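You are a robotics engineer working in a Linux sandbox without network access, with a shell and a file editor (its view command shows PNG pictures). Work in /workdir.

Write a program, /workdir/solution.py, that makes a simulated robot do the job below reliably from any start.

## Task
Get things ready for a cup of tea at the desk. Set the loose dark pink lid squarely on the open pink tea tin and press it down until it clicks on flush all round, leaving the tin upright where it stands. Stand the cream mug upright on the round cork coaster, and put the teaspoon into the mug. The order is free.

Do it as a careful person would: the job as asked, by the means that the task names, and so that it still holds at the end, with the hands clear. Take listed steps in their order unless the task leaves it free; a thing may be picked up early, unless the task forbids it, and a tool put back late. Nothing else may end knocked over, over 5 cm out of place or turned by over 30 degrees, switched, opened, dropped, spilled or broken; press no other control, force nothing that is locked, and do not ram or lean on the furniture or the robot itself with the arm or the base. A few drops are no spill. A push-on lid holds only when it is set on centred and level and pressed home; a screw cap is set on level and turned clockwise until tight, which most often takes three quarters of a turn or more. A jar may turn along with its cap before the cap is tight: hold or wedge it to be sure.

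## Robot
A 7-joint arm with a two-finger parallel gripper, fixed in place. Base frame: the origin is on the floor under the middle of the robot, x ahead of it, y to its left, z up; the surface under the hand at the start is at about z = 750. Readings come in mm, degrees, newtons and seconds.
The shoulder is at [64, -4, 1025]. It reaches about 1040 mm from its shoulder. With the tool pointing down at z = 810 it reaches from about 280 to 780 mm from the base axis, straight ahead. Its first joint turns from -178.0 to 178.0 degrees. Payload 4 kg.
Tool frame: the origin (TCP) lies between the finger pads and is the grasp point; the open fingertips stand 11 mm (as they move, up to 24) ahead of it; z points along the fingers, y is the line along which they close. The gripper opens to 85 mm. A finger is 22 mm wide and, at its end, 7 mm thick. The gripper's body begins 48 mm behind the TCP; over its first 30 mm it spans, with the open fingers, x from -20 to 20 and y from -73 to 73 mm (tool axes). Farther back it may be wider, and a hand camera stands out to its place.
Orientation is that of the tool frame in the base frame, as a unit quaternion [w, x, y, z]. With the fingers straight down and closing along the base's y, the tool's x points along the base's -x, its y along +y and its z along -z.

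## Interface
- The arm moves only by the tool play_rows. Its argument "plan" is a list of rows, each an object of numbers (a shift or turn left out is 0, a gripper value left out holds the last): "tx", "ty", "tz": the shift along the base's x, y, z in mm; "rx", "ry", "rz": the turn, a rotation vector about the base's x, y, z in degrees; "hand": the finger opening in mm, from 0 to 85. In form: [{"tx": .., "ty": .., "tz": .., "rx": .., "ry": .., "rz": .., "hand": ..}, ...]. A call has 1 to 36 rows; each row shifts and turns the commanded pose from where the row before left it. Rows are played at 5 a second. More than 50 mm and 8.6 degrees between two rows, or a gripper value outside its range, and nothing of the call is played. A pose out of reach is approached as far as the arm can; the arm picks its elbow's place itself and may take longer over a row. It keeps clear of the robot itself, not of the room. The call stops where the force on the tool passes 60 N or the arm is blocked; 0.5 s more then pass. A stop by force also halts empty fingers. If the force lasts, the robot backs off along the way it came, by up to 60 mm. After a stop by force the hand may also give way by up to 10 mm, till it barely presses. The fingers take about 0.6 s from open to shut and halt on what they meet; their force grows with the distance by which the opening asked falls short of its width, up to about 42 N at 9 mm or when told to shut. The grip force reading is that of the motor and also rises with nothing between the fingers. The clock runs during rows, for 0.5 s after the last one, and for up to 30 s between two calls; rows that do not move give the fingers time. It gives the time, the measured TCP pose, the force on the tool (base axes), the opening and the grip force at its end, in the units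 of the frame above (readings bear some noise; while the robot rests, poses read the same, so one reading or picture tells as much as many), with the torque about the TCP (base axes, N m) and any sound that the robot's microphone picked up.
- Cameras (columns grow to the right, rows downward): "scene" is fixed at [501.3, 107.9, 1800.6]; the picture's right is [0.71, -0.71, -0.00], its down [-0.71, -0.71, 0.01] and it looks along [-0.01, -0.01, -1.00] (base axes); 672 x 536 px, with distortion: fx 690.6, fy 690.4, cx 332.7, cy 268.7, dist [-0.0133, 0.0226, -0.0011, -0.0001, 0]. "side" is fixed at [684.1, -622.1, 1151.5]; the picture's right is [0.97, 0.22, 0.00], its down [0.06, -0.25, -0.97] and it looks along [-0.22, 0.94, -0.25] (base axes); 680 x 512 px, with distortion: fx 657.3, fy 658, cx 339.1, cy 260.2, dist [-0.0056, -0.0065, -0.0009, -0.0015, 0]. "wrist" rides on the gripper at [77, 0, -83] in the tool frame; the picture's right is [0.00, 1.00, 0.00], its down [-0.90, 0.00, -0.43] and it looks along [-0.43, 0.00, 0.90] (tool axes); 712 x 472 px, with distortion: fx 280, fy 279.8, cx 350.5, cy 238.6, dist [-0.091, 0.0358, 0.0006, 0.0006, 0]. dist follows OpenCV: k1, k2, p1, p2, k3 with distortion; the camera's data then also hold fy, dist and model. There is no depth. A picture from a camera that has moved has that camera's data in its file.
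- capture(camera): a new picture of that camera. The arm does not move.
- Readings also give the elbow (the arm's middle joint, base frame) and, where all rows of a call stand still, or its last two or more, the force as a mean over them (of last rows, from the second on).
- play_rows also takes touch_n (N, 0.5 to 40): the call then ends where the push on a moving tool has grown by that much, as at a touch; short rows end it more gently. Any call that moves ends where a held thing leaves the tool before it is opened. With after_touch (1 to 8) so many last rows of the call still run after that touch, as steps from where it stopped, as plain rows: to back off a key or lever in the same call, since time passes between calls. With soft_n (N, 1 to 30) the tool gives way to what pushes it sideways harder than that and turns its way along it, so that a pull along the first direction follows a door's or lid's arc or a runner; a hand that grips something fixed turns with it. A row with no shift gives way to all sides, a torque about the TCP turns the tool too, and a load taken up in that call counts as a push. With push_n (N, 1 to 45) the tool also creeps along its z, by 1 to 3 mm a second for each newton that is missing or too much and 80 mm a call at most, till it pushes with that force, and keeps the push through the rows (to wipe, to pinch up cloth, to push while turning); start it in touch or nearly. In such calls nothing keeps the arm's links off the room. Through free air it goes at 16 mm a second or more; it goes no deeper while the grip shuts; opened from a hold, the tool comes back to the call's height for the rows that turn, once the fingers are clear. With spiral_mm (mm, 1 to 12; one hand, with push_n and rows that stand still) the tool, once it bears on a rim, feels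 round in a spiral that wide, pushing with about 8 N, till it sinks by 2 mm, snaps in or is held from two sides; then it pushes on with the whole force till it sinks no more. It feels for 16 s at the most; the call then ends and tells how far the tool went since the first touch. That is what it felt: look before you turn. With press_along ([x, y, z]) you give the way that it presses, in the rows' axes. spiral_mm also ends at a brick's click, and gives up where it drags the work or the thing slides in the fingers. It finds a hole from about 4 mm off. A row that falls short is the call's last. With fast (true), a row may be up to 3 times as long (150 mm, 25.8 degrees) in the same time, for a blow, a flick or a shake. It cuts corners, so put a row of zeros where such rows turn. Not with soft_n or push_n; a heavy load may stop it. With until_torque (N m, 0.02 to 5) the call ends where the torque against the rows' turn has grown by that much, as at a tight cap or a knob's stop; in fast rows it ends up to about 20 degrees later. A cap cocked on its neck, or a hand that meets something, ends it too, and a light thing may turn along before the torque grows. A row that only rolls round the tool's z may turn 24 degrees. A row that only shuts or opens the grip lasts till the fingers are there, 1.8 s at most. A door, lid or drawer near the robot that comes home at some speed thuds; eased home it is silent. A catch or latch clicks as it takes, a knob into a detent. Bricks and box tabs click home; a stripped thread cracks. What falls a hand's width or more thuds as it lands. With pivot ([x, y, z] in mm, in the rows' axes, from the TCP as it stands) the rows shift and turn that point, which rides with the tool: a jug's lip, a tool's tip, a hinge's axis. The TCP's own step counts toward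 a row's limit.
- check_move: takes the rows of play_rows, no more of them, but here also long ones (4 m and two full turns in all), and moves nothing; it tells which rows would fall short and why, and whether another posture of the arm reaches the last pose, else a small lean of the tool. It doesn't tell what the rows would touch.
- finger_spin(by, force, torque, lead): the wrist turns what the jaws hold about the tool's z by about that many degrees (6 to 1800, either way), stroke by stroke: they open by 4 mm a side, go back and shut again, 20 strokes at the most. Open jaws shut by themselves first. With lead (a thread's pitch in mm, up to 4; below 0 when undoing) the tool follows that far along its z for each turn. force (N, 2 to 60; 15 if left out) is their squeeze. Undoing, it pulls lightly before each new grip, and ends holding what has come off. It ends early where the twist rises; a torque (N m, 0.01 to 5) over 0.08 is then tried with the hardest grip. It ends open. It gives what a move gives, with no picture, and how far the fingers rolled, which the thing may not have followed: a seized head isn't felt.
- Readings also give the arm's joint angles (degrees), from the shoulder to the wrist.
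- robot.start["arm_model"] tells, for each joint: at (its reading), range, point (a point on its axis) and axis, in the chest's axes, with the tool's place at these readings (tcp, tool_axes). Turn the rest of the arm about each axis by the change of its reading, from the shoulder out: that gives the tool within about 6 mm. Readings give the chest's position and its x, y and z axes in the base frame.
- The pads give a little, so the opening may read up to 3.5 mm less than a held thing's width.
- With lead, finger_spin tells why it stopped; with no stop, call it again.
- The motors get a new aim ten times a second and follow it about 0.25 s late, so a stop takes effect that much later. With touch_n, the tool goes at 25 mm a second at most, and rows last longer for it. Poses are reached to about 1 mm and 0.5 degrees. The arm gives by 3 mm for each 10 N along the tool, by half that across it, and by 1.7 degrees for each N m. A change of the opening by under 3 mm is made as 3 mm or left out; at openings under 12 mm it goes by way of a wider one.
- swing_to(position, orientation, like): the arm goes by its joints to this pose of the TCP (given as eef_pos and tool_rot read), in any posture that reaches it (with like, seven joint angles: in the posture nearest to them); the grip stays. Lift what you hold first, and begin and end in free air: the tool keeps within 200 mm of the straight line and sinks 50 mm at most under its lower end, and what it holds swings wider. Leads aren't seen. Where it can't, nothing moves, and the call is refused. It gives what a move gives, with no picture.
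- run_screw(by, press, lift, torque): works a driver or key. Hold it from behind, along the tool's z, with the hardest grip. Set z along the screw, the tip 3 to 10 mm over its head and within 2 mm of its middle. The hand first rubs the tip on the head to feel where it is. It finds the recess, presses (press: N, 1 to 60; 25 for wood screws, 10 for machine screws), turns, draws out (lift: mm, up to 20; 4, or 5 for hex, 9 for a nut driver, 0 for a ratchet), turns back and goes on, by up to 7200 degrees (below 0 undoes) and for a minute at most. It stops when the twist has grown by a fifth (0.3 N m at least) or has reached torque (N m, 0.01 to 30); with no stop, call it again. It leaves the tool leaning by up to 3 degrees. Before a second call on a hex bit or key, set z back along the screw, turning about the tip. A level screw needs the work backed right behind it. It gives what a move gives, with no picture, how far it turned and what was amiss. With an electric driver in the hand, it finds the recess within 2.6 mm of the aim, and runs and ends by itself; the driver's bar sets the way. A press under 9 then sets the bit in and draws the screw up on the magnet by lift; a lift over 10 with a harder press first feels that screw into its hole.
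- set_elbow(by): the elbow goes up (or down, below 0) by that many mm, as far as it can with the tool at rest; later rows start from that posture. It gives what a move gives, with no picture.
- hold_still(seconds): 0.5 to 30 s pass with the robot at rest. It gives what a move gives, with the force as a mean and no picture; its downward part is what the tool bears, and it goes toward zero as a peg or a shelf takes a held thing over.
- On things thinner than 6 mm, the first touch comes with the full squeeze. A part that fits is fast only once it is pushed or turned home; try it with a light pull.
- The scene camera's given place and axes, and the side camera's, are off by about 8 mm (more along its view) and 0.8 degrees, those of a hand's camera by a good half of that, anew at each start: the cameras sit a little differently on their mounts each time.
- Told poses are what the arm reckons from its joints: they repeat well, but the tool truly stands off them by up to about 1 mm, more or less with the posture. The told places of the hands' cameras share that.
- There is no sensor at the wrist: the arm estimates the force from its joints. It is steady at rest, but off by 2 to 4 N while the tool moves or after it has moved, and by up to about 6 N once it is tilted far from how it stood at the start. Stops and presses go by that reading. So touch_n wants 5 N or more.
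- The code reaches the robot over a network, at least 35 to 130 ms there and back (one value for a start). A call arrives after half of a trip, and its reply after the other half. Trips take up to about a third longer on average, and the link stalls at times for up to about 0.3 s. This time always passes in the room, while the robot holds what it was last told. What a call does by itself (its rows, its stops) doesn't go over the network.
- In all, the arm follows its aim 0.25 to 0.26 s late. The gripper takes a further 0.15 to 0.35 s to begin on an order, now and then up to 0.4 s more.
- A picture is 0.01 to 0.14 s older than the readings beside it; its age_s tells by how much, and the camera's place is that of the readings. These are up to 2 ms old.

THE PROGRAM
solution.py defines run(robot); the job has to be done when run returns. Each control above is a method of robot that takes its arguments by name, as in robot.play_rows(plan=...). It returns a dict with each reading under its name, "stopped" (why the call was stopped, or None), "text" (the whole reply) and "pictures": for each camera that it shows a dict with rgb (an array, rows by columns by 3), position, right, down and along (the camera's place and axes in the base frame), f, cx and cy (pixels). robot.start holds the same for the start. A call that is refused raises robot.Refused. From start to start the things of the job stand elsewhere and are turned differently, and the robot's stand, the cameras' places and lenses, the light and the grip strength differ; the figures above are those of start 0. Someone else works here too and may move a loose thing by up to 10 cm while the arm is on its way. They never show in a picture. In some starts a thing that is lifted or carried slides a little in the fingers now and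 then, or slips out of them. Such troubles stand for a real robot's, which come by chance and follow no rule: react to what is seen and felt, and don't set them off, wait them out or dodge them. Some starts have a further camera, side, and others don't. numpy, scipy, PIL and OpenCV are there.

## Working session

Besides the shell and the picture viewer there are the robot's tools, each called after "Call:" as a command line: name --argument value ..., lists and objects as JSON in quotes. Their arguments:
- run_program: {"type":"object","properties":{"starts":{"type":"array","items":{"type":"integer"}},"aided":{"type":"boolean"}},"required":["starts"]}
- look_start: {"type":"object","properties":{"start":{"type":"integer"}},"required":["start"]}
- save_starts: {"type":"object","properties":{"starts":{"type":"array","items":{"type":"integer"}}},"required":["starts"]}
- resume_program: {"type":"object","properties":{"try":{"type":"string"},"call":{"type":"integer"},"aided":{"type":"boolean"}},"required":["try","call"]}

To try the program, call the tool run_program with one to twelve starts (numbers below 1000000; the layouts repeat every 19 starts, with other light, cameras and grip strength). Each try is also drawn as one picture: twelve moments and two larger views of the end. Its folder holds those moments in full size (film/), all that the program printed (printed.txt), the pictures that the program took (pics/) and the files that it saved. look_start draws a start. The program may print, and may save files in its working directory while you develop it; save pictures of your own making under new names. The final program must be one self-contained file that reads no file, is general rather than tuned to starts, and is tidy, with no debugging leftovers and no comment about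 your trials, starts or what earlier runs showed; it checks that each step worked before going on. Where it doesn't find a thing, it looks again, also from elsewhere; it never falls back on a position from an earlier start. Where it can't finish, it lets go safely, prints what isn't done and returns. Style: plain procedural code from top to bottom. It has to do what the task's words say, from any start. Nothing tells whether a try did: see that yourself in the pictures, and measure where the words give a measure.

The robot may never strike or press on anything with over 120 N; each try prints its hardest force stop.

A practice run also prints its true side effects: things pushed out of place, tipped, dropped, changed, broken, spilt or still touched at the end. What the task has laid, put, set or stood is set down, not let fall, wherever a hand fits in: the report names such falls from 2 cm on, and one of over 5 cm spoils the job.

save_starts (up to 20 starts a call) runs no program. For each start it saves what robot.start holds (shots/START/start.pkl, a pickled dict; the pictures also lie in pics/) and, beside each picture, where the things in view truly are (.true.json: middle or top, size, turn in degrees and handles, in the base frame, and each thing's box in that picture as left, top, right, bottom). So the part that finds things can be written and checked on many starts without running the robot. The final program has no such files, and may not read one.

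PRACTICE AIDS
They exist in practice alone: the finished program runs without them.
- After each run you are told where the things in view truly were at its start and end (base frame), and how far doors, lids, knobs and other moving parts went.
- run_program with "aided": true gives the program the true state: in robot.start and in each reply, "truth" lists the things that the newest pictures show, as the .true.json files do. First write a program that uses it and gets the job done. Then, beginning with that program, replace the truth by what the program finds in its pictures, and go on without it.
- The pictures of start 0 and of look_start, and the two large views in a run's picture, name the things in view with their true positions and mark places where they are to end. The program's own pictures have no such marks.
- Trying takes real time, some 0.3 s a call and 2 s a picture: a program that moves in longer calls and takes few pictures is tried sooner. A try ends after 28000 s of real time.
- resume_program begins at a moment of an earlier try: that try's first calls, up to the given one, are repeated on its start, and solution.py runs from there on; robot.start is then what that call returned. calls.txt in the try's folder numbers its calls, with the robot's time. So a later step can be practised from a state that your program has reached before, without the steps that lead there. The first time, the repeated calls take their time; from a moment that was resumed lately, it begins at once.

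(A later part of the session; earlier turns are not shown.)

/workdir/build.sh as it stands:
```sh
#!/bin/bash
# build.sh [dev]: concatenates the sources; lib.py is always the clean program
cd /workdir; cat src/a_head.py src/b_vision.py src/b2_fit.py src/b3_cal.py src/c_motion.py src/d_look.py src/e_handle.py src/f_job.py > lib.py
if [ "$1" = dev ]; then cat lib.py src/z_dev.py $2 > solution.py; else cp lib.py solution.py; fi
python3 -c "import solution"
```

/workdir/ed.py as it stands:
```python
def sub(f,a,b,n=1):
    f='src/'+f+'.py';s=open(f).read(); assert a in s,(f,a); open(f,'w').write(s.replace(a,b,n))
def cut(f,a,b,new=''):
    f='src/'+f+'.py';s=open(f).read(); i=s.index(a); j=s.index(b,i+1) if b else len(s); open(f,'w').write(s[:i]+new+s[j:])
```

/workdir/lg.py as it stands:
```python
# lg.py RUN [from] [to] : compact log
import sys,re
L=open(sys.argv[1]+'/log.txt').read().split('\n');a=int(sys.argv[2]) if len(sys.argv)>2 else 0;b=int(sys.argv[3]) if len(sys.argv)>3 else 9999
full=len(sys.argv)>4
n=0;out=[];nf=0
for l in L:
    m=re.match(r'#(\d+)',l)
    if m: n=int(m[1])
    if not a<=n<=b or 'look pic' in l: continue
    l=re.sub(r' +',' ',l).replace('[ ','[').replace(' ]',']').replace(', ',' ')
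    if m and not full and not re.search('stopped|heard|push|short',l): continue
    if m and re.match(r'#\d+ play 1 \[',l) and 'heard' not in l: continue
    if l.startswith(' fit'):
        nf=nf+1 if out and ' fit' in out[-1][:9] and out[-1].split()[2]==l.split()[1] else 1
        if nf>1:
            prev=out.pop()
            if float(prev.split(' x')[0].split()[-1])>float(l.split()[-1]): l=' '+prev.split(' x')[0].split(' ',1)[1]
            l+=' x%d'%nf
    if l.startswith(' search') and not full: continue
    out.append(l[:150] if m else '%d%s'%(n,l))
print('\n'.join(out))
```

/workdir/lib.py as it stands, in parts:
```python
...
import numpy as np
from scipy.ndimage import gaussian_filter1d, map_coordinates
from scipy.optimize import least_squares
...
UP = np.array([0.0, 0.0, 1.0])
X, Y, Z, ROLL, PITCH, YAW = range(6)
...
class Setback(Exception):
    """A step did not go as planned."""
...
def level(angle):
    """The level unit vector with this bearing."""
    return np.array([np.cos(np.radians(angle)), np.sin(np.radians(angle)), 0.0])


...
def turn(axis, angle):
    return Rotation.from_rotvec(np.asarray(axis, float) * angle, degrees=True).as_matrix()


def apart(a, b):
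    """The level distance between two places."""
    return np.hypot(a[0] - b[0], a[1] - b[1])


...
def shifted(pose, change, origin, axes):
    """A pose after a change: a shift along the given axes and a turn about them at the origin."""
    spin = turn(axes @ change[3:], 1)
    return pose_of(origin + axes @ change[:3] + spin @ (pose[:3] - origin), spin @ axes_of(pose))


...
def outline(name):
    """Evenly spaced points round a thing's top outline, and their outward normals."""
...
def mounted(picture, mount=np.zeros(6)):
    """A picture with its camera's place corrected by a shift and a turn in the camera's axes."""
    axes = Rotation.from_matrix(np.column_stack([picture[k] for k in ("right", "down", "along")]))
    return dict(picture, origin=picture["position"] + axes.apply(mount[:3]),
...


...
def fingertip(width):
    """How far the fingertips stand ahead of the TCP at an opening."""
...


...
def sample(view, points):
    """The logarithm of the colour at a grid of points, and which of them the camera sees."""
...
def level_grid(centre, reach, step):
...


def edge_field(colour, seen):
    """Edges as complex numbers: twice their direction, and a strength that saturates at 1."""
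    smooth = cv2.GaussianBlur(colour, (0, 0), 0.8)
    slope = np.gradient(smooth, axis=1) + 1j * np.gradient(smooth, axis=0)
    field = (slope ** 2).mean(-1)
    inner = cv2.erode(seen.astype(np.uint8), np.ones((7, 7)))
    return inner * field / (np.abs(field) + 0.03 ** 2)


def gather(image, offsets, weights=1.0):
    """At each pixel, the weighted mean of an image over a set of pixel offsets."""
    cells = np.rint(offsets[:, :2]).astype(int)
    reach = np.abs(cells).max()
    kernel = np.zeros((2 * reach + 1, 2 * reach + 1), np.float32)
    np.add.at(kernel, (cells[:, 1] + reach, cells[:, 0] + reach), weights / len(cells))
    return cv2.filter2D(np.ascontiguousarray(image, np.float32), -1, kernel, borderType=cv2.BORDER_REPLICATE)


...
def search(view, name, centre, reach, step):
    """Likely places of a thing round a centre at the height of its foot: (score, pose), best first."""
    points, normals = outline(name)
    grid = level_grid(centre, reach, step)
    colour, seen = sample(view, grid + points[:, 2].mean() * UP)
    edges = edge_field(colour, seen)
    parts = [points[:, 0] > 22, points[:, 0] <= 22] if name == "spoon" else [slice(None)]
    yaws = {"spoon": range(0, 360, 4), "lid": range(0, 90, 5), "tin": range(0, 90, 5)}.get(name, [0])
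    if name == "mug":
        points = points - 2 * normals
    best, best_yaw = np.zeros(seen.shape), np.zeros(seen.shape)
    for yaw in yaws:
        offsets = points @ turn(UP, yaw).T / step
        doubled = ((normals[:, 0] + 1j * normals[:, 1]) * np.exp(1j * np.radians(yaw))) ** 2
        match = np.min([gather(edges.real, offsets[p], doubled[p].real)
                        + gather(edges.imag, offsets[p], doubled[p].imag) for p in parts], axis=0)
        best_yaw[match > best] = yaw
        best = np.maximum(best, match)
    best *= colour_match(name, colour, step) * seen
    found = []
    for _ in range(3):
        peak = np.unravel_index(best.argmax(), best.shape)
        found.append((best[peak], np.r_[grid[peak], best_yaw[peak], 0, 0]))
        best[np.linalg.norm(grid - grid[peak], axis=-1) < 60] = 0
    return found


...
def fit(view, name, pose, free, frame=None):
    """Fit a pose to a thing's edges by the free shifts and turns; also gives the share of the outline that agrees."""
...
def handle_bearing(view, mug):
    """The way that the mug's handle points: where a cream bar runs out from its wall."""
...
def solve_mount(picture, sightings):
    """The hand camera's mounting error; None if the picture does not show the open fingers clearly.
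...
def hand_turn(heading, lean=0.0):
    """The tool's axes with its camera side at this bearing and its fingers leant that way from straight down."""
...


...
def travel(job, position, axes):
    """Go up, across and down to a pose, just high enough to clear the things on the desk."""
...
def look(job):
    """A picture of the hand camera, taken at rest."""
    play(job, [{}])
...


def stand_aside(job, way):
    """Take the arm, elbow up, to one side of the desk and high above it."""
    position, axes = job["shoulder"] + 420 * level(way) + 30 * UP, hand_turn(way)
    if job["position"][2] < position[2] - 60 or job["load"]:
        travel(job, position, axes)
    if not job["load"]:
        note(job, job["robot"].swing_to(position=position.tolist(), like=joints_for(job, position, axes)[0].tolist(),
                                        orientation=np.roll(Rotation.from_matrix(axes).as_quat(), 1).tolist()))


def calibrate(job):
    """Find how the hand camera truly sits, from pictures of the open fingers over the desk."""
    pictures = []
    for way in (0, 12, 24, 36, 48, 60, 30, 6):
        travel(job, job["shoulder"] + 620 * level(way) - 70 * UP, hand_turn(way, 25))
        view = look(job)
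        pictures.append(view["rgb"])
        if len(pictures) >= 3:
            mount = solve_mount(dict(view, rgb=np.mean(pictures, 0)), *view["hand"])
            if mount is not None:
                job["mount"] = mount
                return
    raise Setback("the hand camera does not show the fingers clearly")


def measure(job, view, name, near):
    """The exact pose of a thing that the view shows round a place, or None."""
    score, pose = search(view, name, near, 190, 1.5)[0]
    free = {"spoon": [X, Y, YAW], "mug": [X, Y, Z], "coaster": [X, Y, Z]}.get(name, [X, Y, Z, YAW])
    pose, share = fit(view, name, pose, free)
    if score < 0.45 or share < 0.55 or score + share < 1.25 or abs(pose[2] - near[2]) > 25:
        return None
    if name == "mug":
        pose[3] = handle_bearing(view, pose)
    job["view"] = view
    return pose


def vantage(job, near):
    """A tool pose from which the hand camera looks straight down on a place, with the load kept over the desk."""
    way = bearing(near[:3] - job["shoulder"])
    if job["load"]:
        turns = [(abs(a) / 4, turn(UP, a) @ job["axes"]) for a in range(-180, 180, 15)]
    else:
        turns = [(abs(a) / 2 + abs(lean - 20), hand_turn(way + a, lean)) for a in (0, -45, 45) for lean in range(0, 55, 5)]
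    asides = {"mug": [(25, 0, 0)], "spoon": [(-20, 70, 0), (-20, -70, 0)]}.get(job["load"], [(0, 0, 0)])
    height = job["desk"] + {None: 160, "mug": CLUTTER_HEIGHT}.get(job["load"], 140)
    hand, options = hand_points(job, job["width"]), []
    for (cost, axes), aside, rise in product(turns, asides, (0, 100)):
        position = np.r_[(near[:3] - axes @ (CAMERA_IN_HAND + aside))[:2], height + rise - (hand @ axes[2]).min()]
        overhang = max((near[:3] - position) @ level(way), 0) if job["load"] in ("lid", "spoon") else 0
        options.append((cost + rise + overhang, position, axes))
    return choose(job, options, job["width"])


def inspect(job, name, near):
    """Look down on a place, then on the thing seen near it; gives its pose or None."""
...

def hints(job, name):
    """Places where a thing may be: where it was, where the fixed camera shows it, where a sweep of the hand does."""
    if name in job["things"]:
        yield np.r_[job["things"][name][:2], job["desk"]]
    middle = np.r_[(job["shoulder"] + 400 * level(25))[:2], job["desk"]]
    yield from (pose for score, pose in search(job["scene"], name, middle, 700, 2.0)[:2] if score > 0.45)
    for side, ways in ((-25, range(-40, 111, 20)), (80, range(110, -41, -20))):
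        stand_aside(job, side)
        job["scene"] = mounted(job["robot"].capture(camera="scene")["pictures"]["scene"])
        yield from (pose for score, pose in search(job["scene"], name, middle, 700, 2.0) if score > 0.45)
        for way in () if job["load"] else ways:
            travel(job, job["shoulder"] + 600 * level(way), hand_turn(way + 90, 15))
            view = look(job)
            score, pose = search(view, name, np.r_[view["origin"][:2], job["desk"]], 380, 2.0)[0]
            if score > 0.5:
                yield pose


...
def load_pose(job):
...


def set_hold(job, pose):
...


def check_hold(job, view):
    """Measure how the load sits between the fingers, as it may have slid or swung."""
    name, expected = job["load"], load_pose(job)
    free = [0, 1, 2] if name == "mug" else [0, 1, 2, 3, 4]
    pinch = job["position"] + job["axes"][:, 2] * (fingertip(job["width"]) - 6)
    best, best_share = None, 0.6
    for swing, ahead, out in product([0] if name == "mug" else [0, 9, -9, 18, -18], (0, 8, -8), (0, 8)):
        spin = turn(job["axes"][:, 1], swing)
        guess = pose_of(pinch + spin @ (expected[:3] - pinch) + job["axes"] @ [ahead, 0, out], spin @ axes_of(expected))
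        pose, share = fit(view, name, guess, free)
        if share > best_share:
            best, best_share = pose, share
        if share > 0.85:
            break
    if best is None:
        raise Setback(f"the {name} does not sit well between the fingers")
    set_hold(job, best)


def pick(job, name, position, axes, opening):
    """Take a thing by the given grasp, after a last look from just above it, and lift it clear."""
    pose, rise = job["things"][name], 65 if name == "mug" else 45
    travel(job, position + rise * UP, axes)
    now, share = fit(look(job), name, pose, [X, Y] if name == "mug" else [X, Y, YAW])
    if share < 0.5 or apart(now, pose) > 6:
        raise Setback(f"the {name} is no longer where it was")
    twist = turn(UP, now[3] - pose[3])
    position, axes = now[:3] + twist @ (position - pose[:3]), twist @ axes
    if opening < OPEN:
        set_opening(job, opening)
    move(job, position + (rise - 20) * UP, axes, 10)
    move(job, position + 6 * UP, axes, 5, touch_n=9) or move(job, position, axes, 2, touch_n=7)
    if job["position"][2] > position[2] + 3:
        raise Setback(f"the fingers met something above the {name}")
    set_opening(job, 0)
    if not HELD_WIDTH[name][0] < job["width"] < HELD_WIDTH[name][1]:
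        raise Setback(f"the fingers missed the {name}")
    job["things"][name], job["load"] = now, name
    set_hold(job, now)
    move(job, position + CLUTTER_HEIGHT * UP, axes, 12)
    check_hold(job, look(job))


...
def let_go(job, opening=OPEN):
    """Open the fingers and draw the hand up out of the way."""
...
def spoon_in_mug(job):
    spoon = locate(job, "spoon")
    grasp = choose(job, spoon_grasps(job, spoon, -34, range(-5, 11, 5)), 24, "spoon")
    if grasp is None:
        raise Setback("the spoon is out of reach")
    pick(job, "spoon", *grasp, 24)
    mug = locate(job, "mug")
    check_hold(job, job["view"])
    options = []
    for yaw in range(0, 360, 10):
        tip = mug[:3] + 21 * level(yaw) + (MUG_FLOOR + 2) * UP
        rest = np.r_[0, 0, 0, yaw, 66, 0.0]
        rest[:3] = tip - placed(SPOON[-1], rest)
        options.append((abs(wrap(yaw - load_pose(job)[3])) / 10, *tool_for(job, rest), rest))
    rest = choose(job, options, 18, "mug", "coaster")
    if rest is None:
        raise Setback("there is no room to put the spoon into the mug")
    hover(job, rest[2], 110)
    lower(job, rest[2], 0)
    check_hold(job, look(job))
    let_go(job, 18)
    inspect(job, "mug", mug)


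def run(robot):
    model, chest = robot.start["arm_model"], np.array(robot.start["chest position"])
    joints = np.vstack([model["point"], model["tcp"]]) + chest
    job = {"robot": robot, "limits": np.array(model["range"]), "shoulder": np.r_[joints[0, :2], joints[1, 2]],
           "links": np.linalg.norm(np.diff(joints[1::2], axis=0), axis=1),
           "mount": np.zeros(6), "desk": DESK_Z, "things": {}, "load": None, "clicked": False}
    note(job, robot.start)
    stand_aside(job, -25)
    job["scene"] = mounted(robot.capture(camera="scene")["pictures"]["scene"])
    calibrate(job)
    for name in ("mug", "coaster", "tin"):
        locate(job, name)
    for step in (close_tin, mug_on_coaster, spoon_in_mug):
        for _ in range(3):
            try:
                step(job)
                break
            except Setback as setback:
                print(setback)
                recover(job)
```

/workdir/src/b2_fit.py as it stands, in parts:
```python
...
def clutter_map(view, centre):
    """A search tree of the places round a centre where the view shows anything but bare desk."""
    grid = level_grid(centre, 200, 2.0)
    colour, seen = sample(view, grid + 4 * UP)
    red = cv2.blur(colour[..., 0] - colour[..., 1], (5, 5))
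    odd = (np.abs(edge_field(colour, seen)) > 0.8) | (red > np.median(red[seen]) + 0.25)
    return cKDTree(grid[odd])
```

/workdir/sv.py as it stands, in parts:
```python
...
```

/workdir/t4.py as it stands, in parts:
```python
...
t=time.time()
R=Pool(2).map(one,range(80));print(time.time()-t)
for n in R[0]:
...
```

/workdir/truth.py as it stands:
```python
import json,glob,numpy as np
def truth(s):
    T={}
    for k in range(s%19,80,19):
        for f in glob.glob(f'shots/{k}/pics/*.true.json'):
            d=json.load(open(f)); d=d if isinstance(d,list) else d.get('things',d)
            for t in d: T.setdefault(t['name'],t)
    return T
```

View /workdir/v/a.png

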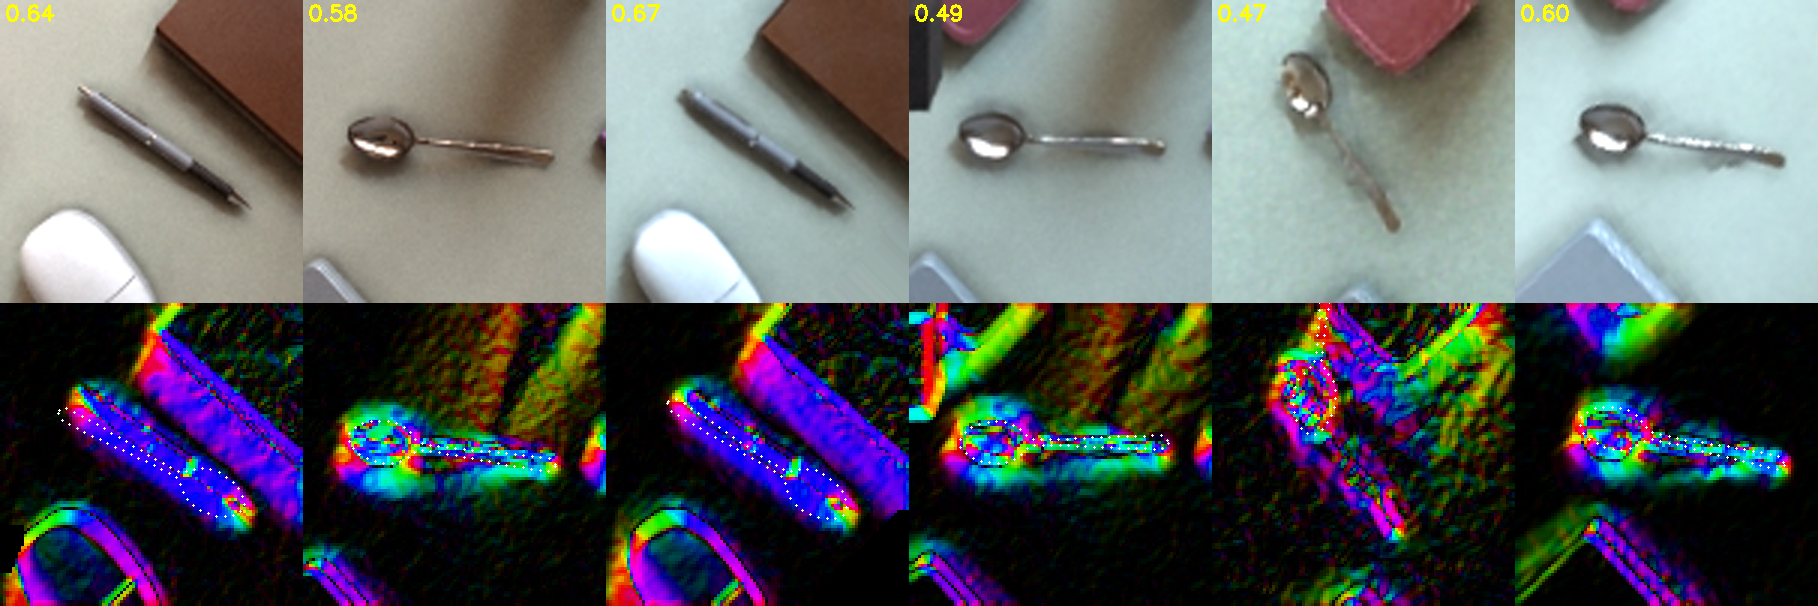

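```bash
cd /workdir && cat > t26.py <<'EOF'
# collects crops round true spoons and false candidates
import pickle,json,sys,time,glob,numpy as np
from lib import *
from truth import truth
cv2.setNumThreads(1)
from multiprocessing import Pool
def one(a):
    tag,v,c=a
    mid=np.array([450,300,750.]) if 'hand' not in v else np.r_[v['origin'][:2],750]
    f=[p for s,p in search(v,'spoon',mid,600 if 'hand' not in v else 300,2.) if apart(p,c)>130 and s>.3]
    out=[]
    for k,p in enumerate([np.r_[c[:2],750.]]+f):
        col,seen=sample(v,level_grid(p,130,2.)+7*UP)
        if seen[45:85,45:85].all(): out.append((tag,k==0,col,seen))
    return out
if __name__=='__main__':
    J=[('s%d'%i,mounted(pickle.load(open(f'shots/{i}/start.pkl','rb'))['pictures']['scene']),np.array(truth(i)['teaspoon']['centre'])) for i in range(80)]
    for d in sorted(glob.glob('runs/006_*')):
        i=int(d.split('start')[1])
        for n,s,r in pickle.load(open(d+'/log.pkl','rb'))[1:]:
            if n in('spoon','tin'): J.append(('w%d%s'%(i,n),dict(mounted(s['pictures']['wrist']),hand=(np.array(r['eef_pos']),Rotation.from_quat(np.roll(r['tool_rot'],-1)).as_matrix(),85)),np.array(truth(i)['teaspoon']['centre'])))
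    R=sum(Pool(2).map(one,J),[]);R=[r for r in R if not(r[1] and r[0].endswith('tin'))];print(len(R),sum(r[1] for r in R));pickle.dump(R,open('crops.pkl','wb'))
EOF
time python3 t26.py
cat > t27.py <<'EOF'
import pickle,sys,numpy as np
from lib import *
cv2.setNumThreads(1)
from multiprocessing import Pool
points,normals=outline('spoon');s=points[:,0];B=s>22;H=~B;step=2.
def ef(colour,seen,tau,hp):
    sm=cv2.GaussianBlur(colour,(0,0),0.7)
    if hp: sm=sm-cv2.GaussianBlur(colour,(0,0),hp)
    slope=np.gradient(sm,axis=1)+1j*np.gradient(sm,axis=0);f=(slope**2).mean(-1)
    f=cv2.GaussianBlur(f.real,(0,0),.6)+1j*cv2.GaussianBlur(f.imag,(0,0),.6)
    return cv2.erode(seen.astype(np.uint8),np.ones((7,7)))*f/(abs(f)+tau**2)
VAR=[(.03,0),(.07,0),(.03,2),(.015,1.3),(.03,1.3)]
def one(r):
    tag,t,col,seen=r;out=[]
    for tau,hp in VAR:
        e=ef(col,seen,tau,hp);best=0
        for yaw in range(0,360,4):
            R=turn(UP,yaw).T/step;d=((normals[:,0]+1j*normals[:,1])*np.exp(1j*np.radians(yaw)))**2
            o=points@R;b,h=[gather(e.real,o[p],d[p].real)+gather(e.imag,o[p],d[p].imag) for p in(B,H)]
            q=gather(abs(e),(points+11*normals)@R);m=np.minimum(b,h)
            best=np.maximum(best,np.array([m,m-.4*q,np.minimum(b,h*1.3),np.minimum(b,h*1.3)-.4*q])[:,45:86,45:86].max((1,2)))
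        out+=list(best)
    return out
if __name__=='__main__':
    np.set_printoptions(precision=2,suppress=True,linewidth=200)
    C=pickle.load(open('crops.pkl','rb'));R=np.array(Pool(2).map(one,C));T=np.array([c[1] for c in C]);tags=np.array([c[0] for c in C])
    for k in range(R.shape[1]):
        lost=[str(g) for g,x in zip(tags[T],R[T,k]) if (R[(tags==g)&~T,k]>x).any()]
        print(VAR[k//4],k%4,'true',np.percentile(R[T,k],[3,5,10,50]),'false',np.percentile(R[~T,k],[50,90,100]),lost)
EOF
time timeout 400 python3 t27.py
```

```text
291 91
Still running in the background as job /tmp/bash_jobs.1000/aaecac51353d (pid 3072).
real	4m21.910s
user	7m45.861s
sys	0m1.883s
```

```bash
cd /workdir && python3 - <<'EOF'
s=open('t27.py').read()
a=s.index("        e=ef(col");b=s.index("        out+=list")
s=s[:a]+'''        e=ef(col,seen,tau,hp).astype(np.complex64);best=0;W=np.lib.stride_tricks.sliding_window_view(e,(37,37));A=np.lib.stride_tricks.sliding_window_view(abs(e),(37,37))
        for o,d,o2 in PRE:
            w=W[o[:,1],o[:,0]].reshape(len(o),-1);b,h=(d@w).real
            q=A[o2[:,1],o2[:,0]].mean(0).ravel();m=np.minimum(b,h)
            best=np.maximum(best,np.array([m,m-.4*q,np.minimum(b,h*1.3),np.minimum(b,h*1.3)-.4*q]).max(1))
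'''+s[b:]
s=s.replace("def one(r):","""PRE=[]
for yaw in range(0,360,4):
    R=turn(UP,yaw).T/step;d=(((normals[:,0]+1j*normals[:,1])*np.exp(1j*np.radians(yaw)))**2).conj()
    PRE.append((np.rint(points@R).astype(int)+47,np.array([d*B/B.sum(),d*H/H.sum()],np.complex64),np.rint((points+11*normals)[::4]@R).astype(int)+47))
def one(r):""")
open('t27.py','w').write(s)
EOF
export OMP_NUM_THREADS=1 OPENBLAS_NUM_THREADS=1; time timeout 400 python3 t27.py
```

```text
(0.03, 0) 0 true [0.55 0.59 0.67 0.77] false [0.61 0.68 0.71] ['s0', 's34', 's38', 's45', 's51', 's64', 's68']
(0.03, 0) 1 true [0.35 0.41 0.48 0.62] false [0.41 0.5  0.59] ['s0', 's34', 's38', 's45', 's64', 's68']
(0.03, 0) 2 true [0.62 0.66 0.69 0.8 ] false [0.63 0.71 0.75] ['s34', 's45', 's47', 's64', 's68']
(0.03, 0) 3 true [0.46 0.5  0.51 0.64] false [0.43 0.51 0.61] ['s34', 's45', 's64', 's68']
(0.07, 0) 0 true [0.39 0.43 0.54 0.68] false [0.48 0.55 0.61] ['s0', 's34', 's38', 's45', 's52', 's64', 's68', 's76']
(0.07, 0) 1 true [0.3  0.36 0.43 0.6 ] false [0.37 0.43 0.54] ['s0', 's34', 's38', 's45', 's64', 's68', 's76']
(0.07, 0) 2 true [0.46 0.47 0.56 0.69] false [0.49 0.58 0.65] ['s0', 's34', 's38', 's45', 's47', 's64', 's68']
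(0.07, 0) 3 true [0.37 0.4  0.48 0.63] false [0.39 0.46 0.6 ] ['s0', 's34', 's38', 's45', 's64']
(0.03, 2) 0 true [0.48 0.53 0.6  0.7 ] false [0.43 0.51 0.64] ['s34', 's45']
(0.03, 2) 1 true [0.42 0.47 0.54 0.63] false [0.3  0.37 0.55] ['s34', 's45']
(0.03, 2) 2 true [0.54 0.6  0.61 0.73] false [0.44 0.53 0.64] ['s13']
(0.03, 2) 3 true [0.48 0.51 0.55 0.65] false [0.3  0.39 0.55] []
(0.015, 1.3) 0 true [0.5  0.56 0.62 0.73] false [0.44 0.53 0.66] ['s34', 's45']
(0.015, 1.3) 1 true [0.42 0.47 0.55 0.65] false [0.31 0.39 0.59] ['s34', 's45']
(0.015, 1.3) 2 true [0.57 0.62 0.65 0.75] false [0.45 0.55 0.67] ['s13']
(0.015, 1.3) 3 true [0.49 0.53 0.57 0.67] false [0.31 0.4  0.59] []
(0.03, 1.3) 0 true [0.35 0.42 0.49 0.6 ] false [0.32 0.43 0.58] ['s34', 's38', 's45']
(0.03, 1.3) 1 true [0.32 0.39 0.47 0.57] false [0.24 0.32 0.53] ['s45']
(0.03, 1.3) 2 true [0.44 0.45 0.52 0.64] false [0.33 0.45 0.62] ['s13', 's45']
(0.03, 1.3) 3 true [0.39 0.42 0.49 0.61] false [0.25 0.33 0.57] []
real	0m23.107s
user	0m37.713s
sys	0m0.424s
```

```bash
cd /workdir && python3 - <<'EOF'
from ed import *
cut('b_vision','def edge_field','def gather','''def edge_field(colour, seen):
    """Sharp edges as complex numbers: twice their direction, and a strength that saturates at 1."""
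    detail = cv2.GaussianBlur(colour, (0, 0), 0.7) - cv2.GaussianBlur(colour, (0, 0), 1.3)
    slope = np.gradient(detail, axis=1) + 1j * np.gradient(detail, axis=0)
    field = gaussian_filter((slope ** 2).mean(-1), 0.6)
    return cv2.erode(seen.astype(np.uint8), np.ones((7, 7))) * field / (np.abs(field) + 0.015 ** 2)


''')
sub('a_head','import gaussian_filter1d','import gaussian_filter, gaussian_filter1d')
cut('b_vision','    parts = [points[:, 0] > 22','    yaws =','''    parts = [(points[:, 0] > 22, 1.0), (points[:, 0] <= 22, 1.3)] if name == "spoon" else [(slice(None), 1.0)]
''')
cut('b_vision','        offsets = points @ turn','        best_yaw[match','''        to_cells = turn(UP, yaw).T / step
        doubled = ((normals[:, 0] + 1j * normals[:, 1]) * np.exp(1j * np.radians(yaw))) ** 2
        match = np.min([gather(edges.real, points[part] @ to_cells, weight * doubled[part].real)
                        + gather(edges.imag, points[part] @ to_cells, weight * doubled[part].imag)
                        for part, weight in parts], axis=0)
        if name == "spoon":
            match += 0.06 - 0.4 * gather(np.abs(edges), (points + 11 * normals) @ to_cells)
''')
cut('e_handle','def check_hold','def pick','''def check_hold(job, view):
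    """Measure how the load sits between the fingers, as it may have slid or swung."""
    name, expected = job["load"], load_pose(job)
    shape, free = {"lid": ("lid", [X, Y, Z, PITCH, YAW]), "mug": ("mug floor", [X, Y, Z]),
                   "spoon": ("spoon", [X, Y, PITCH, YAW])}[name]
    pinch = (job["position"] + job["axes"][:, 2] * (fingertip(job["width"]) - 5), job["axes"])
    best, best_share = None, 0.4
    for swing, ahead, out in product((0, 9, -9, 18, -18), (0, 7, -7), (0, 7) if Z in free else (0,)):
        pose, share = fit(view, shape, shifted(expected, np.r_[ahead, 0, out, 0, swing, 0], *pinch), free, pinch)
        if share > best_share:
            best, best_share = pose, share + 0.1
        if best_share > 0.9:
            break
    if best is None:
        raise Setback(f"the {name} does not sit well between the fingers")
    set_hold(job, best)


''')
sub('f_job','''    check_hold(job, look(job))
    let_go(job, 18)''','''    let_go(job, 18)''')
cut('d_look','def calibrate','def measure','''def survey(job):
    """Sweep the hand camera over the desk, and find from the fingers in its pictures how it truly sits."""
    views = []
    for way in (-8, 10, 28, 46, 64, 82, 70, 50, 30, 10):
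        travel(job, job["shoulder"] + 600 * level(way) - 50 * UP, hand_turn(way, 25))
        views.append(look(job))
        job["fingers"] = dict(views[-1], rgb=np.mean([view["rgb"] for view in views], 0))
        mount = solve_mount(job["fingers"], []) if len(views) >= 6 else None
        if mount is not None:
            job.update(mount=mount, survey=views)
            return
    raise Setback("the hand camera does not show the fingers clearly")


def refine_mount(job, name):
    """Look at a thing with the hand turned to either side, and correct the camera's aim so that the views agree."""
    pose = locate(job, name)
    sightings = [(job["view"], pose)]
    for swing in (-70, 70):
        stance = vantage(job, pose, [swing])
        if stance is not None:
            travel(job, *stance)
            again = measure(job, look(job), name, pose)
            if again is not None and apart(again, pose) < 9:
                sightings.append((job["view"], again))
    mount = solve_mount(job["fingers"], sightings)
    if mount is not None:
        job["mount"] = mount


''')
sub('d_look','def vantage(job, near):','def vantage(job, near, swings=(0, -45, 45)):')
sub('d_look','for a in (0, -45, 45) for lean','for a in swings for lean')
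cut('d_look','def measure','def vantage','''def measure(job, view, name, near):
    """The exact pose of a thing that the view shows round a place, or None."""
    free = {"spoon": [X, Y, YAW], "mug": [X, Y, Z], "coaster": [X, Y, Z]}.get(name, [X, Y, Z, YAW])
    for score, guess in search(view, name, near, 190, 1.5):
        pose, share = fit(view, name, guess, free)
        familiar = name in job["things"] and apart(pose, job["things"][name]) < 6
        if share > 0.55 and score + share > (0.9 if familiar else 1.2) and abs(pose[2] - near[2]) < 25:
            if name == "mug":
                pose[3] = handle_bearing(view, pose)
            job["view"] = view
            return pose
    return None


''')
cut('d_look','def hints',None,'''def likely_places(job, name, views):
    """Where these views seem to show a thing, the likeliest place first."""
    found = []
    for view in views:
        centre, reach = (view["origin"], 330) if "hand" in view else (job["shoulder"] + 400 * level(35), 700)
        found += search(view, name, np.r_[centre[:2], job["desk"]], reach, 2.0)
    return [pose for score, pose in sorted(found, key=lambda item: -item[0]) if score > 0.4]


def hints(job, name):
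    """Places where a thing may be: where it was, where earlier pictures show it, then where new ones do."""
    if name in job["things"]:
        last = job["things"][name]
        yield last
        yield from (np.r_[(last[:3] + 90 * level(way))[:2], job["desk"]] for way in (35, 155, 275))
    else:
        yield from likely_places(job, name, [job["scene"]])[:1]
        yield from likely_places(job, name, job["survey"])
    if job["load"]:
        return
    for side, ways in ((-25, range(-20, 101, 20)), (80, range(90, -11, -20))):
        stand_aside(job, side)
        yield from likely_places(job, name, [scene_view(job)])
        for way in ways:
            travel(job, job["shoulder"] + 600 * level(way) - 20 * UP, hand_turn(way + 90, 15))
            yield from likely_places(job, name, [look(job)])[:1]


def locate(job, name):
    """The pose of a thing as it is now."""
    tried = []
    for near in hints(job, name):
        if 300 < apart(near, job["shoulder"]) < 960 and sum(apart(near, place) < 40 for place in tried) < 2:
            tried.append(near)
            pose = inspect(job, name, near)
            if pose is not None:
                return pose
    raise Setback(f"the {name} is nowhere to be seen")


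''')
sub('d_look','def stand_aside','''def scene_view(job):
    return mounted(job["robot"].capture(camera="scene")["pictures"]["scene"])


def stand_aside''')
sub('d_look','"mug": [(25, 0, 0)]','"mug": [(35, 0, 0)]')
sub('f_job','''mounted(robot.capture(camera="scene")["pictures"]["scene"])
    calibrate(job)
    for name in ("mug", "coaster", "tin"):
        locate(job, name)
''','''scene_view(job)
    survey(job)
    for name in ("tin", "mug"):
        locate(job, name)
    refine_mount(job, "coaster")
''')
EOF
./build.sh dev; sed -i "s#^exec(open.*#from lib import *#; s/range(80))/range(0,80,2))/" t4.py; export OMP_NUM_THREADS=1 OPENBLAS_NUM_THREADS=1; python3 t4.py
cat > t28.py <<'EOF'
import pickle,glob,numpy as np
from lib import *
np.set_printoptions(precision=2,suppress=True,linewidth=200)
out={}
for d in sorted(glob.glob('runs/006_*')):
    for n,s,r in pickle.load(open(d+'/log.pkl','rb'))[1:]:
        v=dict(mounted(s['pictures']['wrist']),hand=(np.array(r['eef_pos']),Rotation.from_quat(np.roll(r['tool_rot'],-1)).as_matrix(),85))
        f=search(v,n,np.r_[v['origin'][:2],750],190,1.5);fr=[X,Y,YAW]+[Z]*(n!='spoon')
        out.setdefault(n,[]).append([f[0][0],fit(v,n,f[0][1],fr)[1],f[1][0],fit(v,n,f[1][1],fr)[1]])
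for n in out: a=np.array(out[n]);print(n,len(a),'min',a.min(0)[:2],'med',np.median(a,0),'max',a.max(0)[2:])
EOF
python3 t28.py
```

```text
273.4113917350769
lid true [0.   0.6  0.73] false [0.06 0.09 0.12] err 40.311288741492746 yaw 0.0
   0.00 0.03 (34, [864.0, 114.0])
   0.60 0.07 (36, [760.0, -48.0])
   0.58 0.04 (20, [834.0, 398.0])
   0.61 0.06 (50, [800.0, 310.0])
   0.61 0.05 (46, [806.0, 320.0])
tin true [0.78 0.81 0.88] false [0.67 0.75 0.76] err 33.52610922848042 yaw 5.0
   0.82 0.76 (66, [834.0, -126.0])
   0.84 0.72 (6, [894.0, -102.0])
   0.89 0.76 (52, [780.0, 126.0])
   0.81 0.66 (36, [650.0, -324.0])
   0.84 0.69 (2, [786.0, -110.0])
mug true [0.89 0.9  0.94] false [0.6  0.68 0.7 ] err 34.595685547833355 yaw 43.0
   0.89 0.70 (24, [470.0, 418.0])
   0.94 0.69 (72, [582.0, 256.0])
   0.93 0.68 (34, [544.0, 250.0])
   0.89 0.62 (74, [598.0, 152.0])
   0.94 0.67 (62, [478.0, 432.0])
coaster true [0.   0.51 0.57] false [0.28 0.38 0.48] err 35.73513677041127 yaw 43.0
   0.00 0.28 (72, [276.0, 204.0])
   0.52 0.48 (52, [-118.0, 102.0])
   0.45 0.38 (64, [-124.0, 110.0])
   0.54 0.40 (42, [-114.0, 108.0])
   0.53 0.35 (4, [-150.0, 52.0])
spoon true [0.   0.6  0.72] false [0.5  0.58 0.6 ] err 35.11409973215888 yaw 7.0
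   0.00 0.58 (34, [326.0, 446.0])
   0.63 0.60 (70, [284.0, -214.0])
   0.52 0.47 (64, [-146.0, 798.0])
   0.62 0.51 (74, [186.0, -38.0])
   0.67 0.54 (54, [818.0, -150.0])
coaster 42 min [0.11 0.  ] med [0.38 1.   0.1  0.  ] max [0.2 1. ]
tin 12 min [0.88 0.82] med [0.94 0.92 0.31 0.41] max [0.38 0.6 ]
lid 12 min [0.75 0.94] med [0.84 1.   0.   0.  ] max [0.07 0.25]
spoon 11 min [0.71 0.7 ] med [0.75 0.77 0.39 0.34] max [0.44 0.39]
mug 12 min [0.7  0.14] med [0.91 0.86 0.14 0.32] max [0.24 0.61]
```

```bash
cd /workdir && python3 - <<'EOF'
from ed import *
cut('b_vision','def edge_field','def gather','''def edge_field(colour, seen, sharp):
    """Edges as complex numbers: twice their direction, and a strength up to 1. Sharp leaves out soft shadows."""
    detail = cv2.GaussianBlur(colour, (0, 0), 0.7 if sharp else 0.9)
    if sharp:
        detail -= cv2.GaussianBlur(colour, (0, 0), 1.3)
    slope = np.gradient(detail, axis=1) + 1j * np.gradient(detail, axis=0)
    field = gaussian_filter((slope ** 2).mean(-1), 0.6)
    faint = 0.015 if sharp else 0.03
    return cv2.erode(seen.astype(np.uint8), np.ones((7, 7))) * field / (np.abs(field) + faint ** 2)


''')
sub('b_vision','edges = edge_field(colour, seen)','edges = edge_field(colour, seen, sharp=name == "spoon")')
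sub('b2_fit','np.abs(edge_field(colour, seen)) > 0.8','np.abs(edge_field(colour, seen, sharp=True)) > 0.6')
EOF
./build.sh dev; export OMP_NUM_THREADS=1 OPENBLAS_NUM_THREADS=1; python3 t28.py; python3 t4.py coaster | head -4
```

```text
coaster 42 min [0.18 0.  ] med [0.48 1.   0.12 0.  ] max [0.21 0.34]
tin 12 min [0.88 0.82] med [0.96 0.92 0.33 0.38] max [0.42 0.6 ]
lid 12 min [0.78 0.95] med [0.87 1.   0.   0.  ] max [0.08 0.25]
spoon 11 min [0.71 0.7 ] med [0.75 0.77 0.39 0.34] max [0.44 0.39]
mug 12 min [0.92 0.  ] med [0.93 0.7  0.17 0.32] max [0.25 0.47]
8.416255235671997
coaster true [0.   0.79 0.84] false [0.3  0.42 0.47] err 35.73513677041127 yaw 43.0
   0.00 0.29 (72, [216.0, 74.0])
   0.81 0.47 (52, [-118.0, 104.0])
```

Call:
run_program --starts '[2,4,5]'

```text
start 2: the program ran to its end; ended at 216 s after 128 calls; force stops 0; side effects: none; picture: runs/009_start2/film.png
truly, at the start (base frame, mm): tea tin middle [281.0, 328.0, 806.0], turned -170.0 degrees; mug middle [779.0, -91.0, 797.0], turned 146.0 degrees; coaster middle [426.0, 217.0, 753.0], turned 94.0 degrees; teaspoon middle [471.0, 483.0, 757.0], turned 150.0 degrees; lid middle [382.0, 382.0, 759.0], turned -45.0 degrees
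truly, at the end (base frame, mm): tea tin middle [281.0, 328.0, 806.0], turned -170.0 degrees; mug middle [433.0, 234.0, 803.0], turned 71.0 degrees; coaster middle [426.0, 217.0, 753.0], turned 94.0 degrees; teaspoon middle [426.0, 232.0, 823.0], turned -80.0 degrees; lid middle [281.0, 328.0, 857.0], turned -171.0 degrees; wide desk drawer key middle [480.0, 107.0, 685.0], turned to -0.0 degrees (shut 0.0, open 90.0); memory stick middle [572.0, 412.0, 754.0], turned 25.0 degrees; mouse battery cover middle [665.0, 378.0, 777.0], turned -37.0 degrees; eraser middle [565.0, 487.0, 755.0], turned -37.0 degrees; pen middle [728.0, 304.0, 755.0], turned 35.0 degrees; mouse middle [679.0, 396.0, 759.0], turned -37.0 degrees; left mouse button middle [683.0, 425.0, 775.0], slid to -0.0 (shut 0.0, open 1.0); scroll wheel middle [696.0, 419.0, 773.0], turned to 0.0 degrees (shut 0.0, open 360.0); right mouse button middle [705.0, 408.0, 775.0], slid to -0.0 (shut 0.0, open 1.0)
truly, parts that move: small desk drawer slides from 0 (shut) to 340 (open) mm: 0 at the start, 0 to 0 on the way, 0 at the end; wide desk drawer key turns from 0 (shut) to 90 (open) degrees: -0 at the start, -0 to -0 on the way, -0 at the end; notebook cover turns from 0 (shut) to 170 (open) degrees: -0 at the start, -0 to -0 on the way, -0 at the end; small desk drawer key turns from 0 (shut) to 90 (open) degrees: -0 at the start, -0 to -0 on the way, -0 at the end; right mouse button slides from 0 (shut) to 1 (open) mm: -0 at the start, -0 to -0 on the way, -0 at the end; scroll wheel turns from 0 (shut) to 360 (open) degrees: 0 at the start, 0 to 0 on the way, 0 at the end; left mouse button slides from 0 (shut) to 1 (open) mm: -0 at the start, -0 to -0 on the way, -0 at the end; wide desk drawer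 slides from 0 (shut) to 340 (open) mm: 0 at the start, 0 to 0 on the way, 0 at the end

start 4: the program ran to its end; ended at 261 s after 166 calls; force stops 0; side effects: none; picture: runs/009_start4/film.png
truly, at the start (base frame, mm): tea tin middle [477.0, 281.0, 806.0], turned 118.0 degrees; mug middle [781.0, -96.0, 797.0], turned -152.0 degrees; coaster middle [709.0, 172.0, 753.0], turned -104.0 degrees; teaspoon middle [124.0, 619.0, 757.0], turned -50.0 degrees
truly, at the end (base frame, mm): tea tin middle [478.0, 280.0, 806.0], turned 118.0 degrees; mug middle [693.0, 168.0, 803.0], turned -167.0 degrees; coaster middle [709.0, 172.0, 753.0], turned -104.0 degrees; teaspoon middle [710.0, 188.0, 824.0], turned -89.0 degrees; lid middle [478.0, 280.0, 857.0], turned -63.0 degrees; notebook cover middle [814.0, 346.0, 767.0], turned to -0.0 degrees (shut 0.0, open 170.0); leather notebook middle [812.0, 348.0, 758.0], turned -49.0 degrees; pen middle [693.0, 410.0, 755.0], turned 35.0 degrees; small desk drawer middle [760.0, 111.0, 638.0], slid to 0.0 (shut 0.0, open 340.0); wide desk drawer key middle [445.0, 213.0, 685.0], turned to -0.0 degrees (shut 0.0, open 90.0); phone middle [961.0, 170.0, 754.0], turned -51.0 degrees; small desk drawer key middle [757.0, -99.0, 685.0], turned to -0.0 degrees (shut 0.0, open 90.0); mouse battery cover middle [630.0, 484.0, 777.0], turned -37.0 degrees; mouse middle [643.0, 502.0, 759.0], turned -37.0 degrees; right mouse button middle [670.0, 514.0, 775.0], slid to -0.0 (shut 0.0, open 1.0); scroll wheel middle [660.0, 525.0, 773.0], turned to 0.0 degrees (shut 0.0, open 360.0)
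truly, parts that move: small desk drawer key turns from 0 (shut) to 90 (open) degrees: -0 at the start, -0 to -0 on the way, -0 at the end; small desk drawer slides from 0 (shut) to 340 (open) mm: 0 at the start, 0 to 0 on the way, 0 at the end; notebook cover turns from 0 (shut) to 170 (open) degrees: -0 at the start, -0 to -0 on the way, -0 at the end; wide desk drawer key turns from 0 (shut) to 90 (open) degrees: -0 at the start, -0 to -0 on the way, -0 at the end; right mouse button slides from 0 (shut) to 1 (open) mm: -0 at the start, -0 to -0 on the way, -0 at the end; scroll wheel turns from 0 (shut) to 360 (open) degrees: 0 at the start, 0 to 0 on the way, 0 at the end; left mouse button slides from 0 (shut) to 1 (open) mm: -0 at the start, -0 to -0 on the way, -0 at the end; wide desk drawer slides from 0 (shut) to 340 (open) mm: 0 at the start, 0 to 0 on the way, 0 at the end
the lid did not go over the rim of the tin

start 5: the program ran to its end; ended at 200 s after 125 calls; force stops 0; side effects: none; picture: runs/009_start5/film.png
truly, at the start (base frame, mm): tea tin middle [469.0, 425.0, 806.0], turned -174.0 degrees; mug middle [732.0, 73.0, 797.0], turned 10.0 degrees; coaster middle [452.0, 255.0, 753.0], turned 145.0 degrees; teaspoon middle [147.0, 651.0, 757.0], turned 168.0 degrees; lid middle [346.0, 488.0, 759.0], turned -45.0 degrees; memory stick middle [536.0, 518.0, 754.0], turned 25.0 degrees; wide desk drawer key middle [445.0, 213.0, 685.0], turned to -0.0 degrees (shut 0.0, open 90.0); mouse battery cover middle [630.0, 484.0, 777.0], turned -37.0 degrees
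truly, at the end (base frame, mm): tea tin middle [470.0, 427.0, 806.0], turned -174.0 degrees; mug middle [468.0, 246.0, 803.0], turned -30.0 degrees; coaster middle [452.0, 255.0, 753.0], turned 145.0 degrees; teaspoon middle [468.0, 246.0, 825.0], turned 150.0 degrees; lid middle [470.0, 427.0, 857.0], turned -84.0 degrees; wide desk drawer key middle [445.0, 213.0, 685.0], turned to -0.0 degrees (shut 0.0, open 90.0); memory stick middle [536.0, 518.0, 754.0], turned 25.0 degrees; pen middle [693.0, 410.0, 755.0], turned 35.0 degrees; mouse battery cover middle [630.0, 484.0, 777.0], turned -37.0 degrees; mouse middle [643.0, 502.0, 759.0], turned -37.0 degrees; left mouse button middle [647.0, 531.0, 775.0], slid to -0.0 (shut 0.0, open 1.0); right mouse button middle [670.0, 514.0, 775.0], slid to -0.0 (shut 0.0, open 1.0); scroll wheel middle [660.0, 525.0, 773.0], turned to 0.0 degrees (shut 0.0, open 360.0); eraser middle [529.0, 593.0, 755.0], turned -37.0 degrees
truly, parts that move: wide desk drawer key turns from 0 (shut) to 90 (open) degrees: -0 at the start, -0 to -0 on the way, -0 at the end; small desk drawer key turns from 0 (shut) to 90 (open) degrees: -0 at the start, -0 to -0 on the way, -0 at the end; small desk drawer slides from 0 (shut) to 340 (open) mm: 0 at the start, 0 to 0 on the way, 0 at the end; notebook cover turns from 0 (shut) to 170 (open) degrees: -0 at the start, -0 to -0 on the way, -0 at the end; right mouse button slides from 0 (shut) to 1 (open) mm: -0 at the start, -0 to -0 on the way, -0 at the end; scroll wheel turns from 0 (shut) to 360 (open) degrees: 0 at the start, 0 to 0 on the way, 0 at the end; left mouse button slides from 0 (shut) to 1 (open) mm: -0 at the start, -0 to -0 on the way, -0 at the end; wide desk drawer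 slides from 0 (shut) to 340 (open) mm: 0 at the start, 0 to 0 on the way, 0 at the end
```

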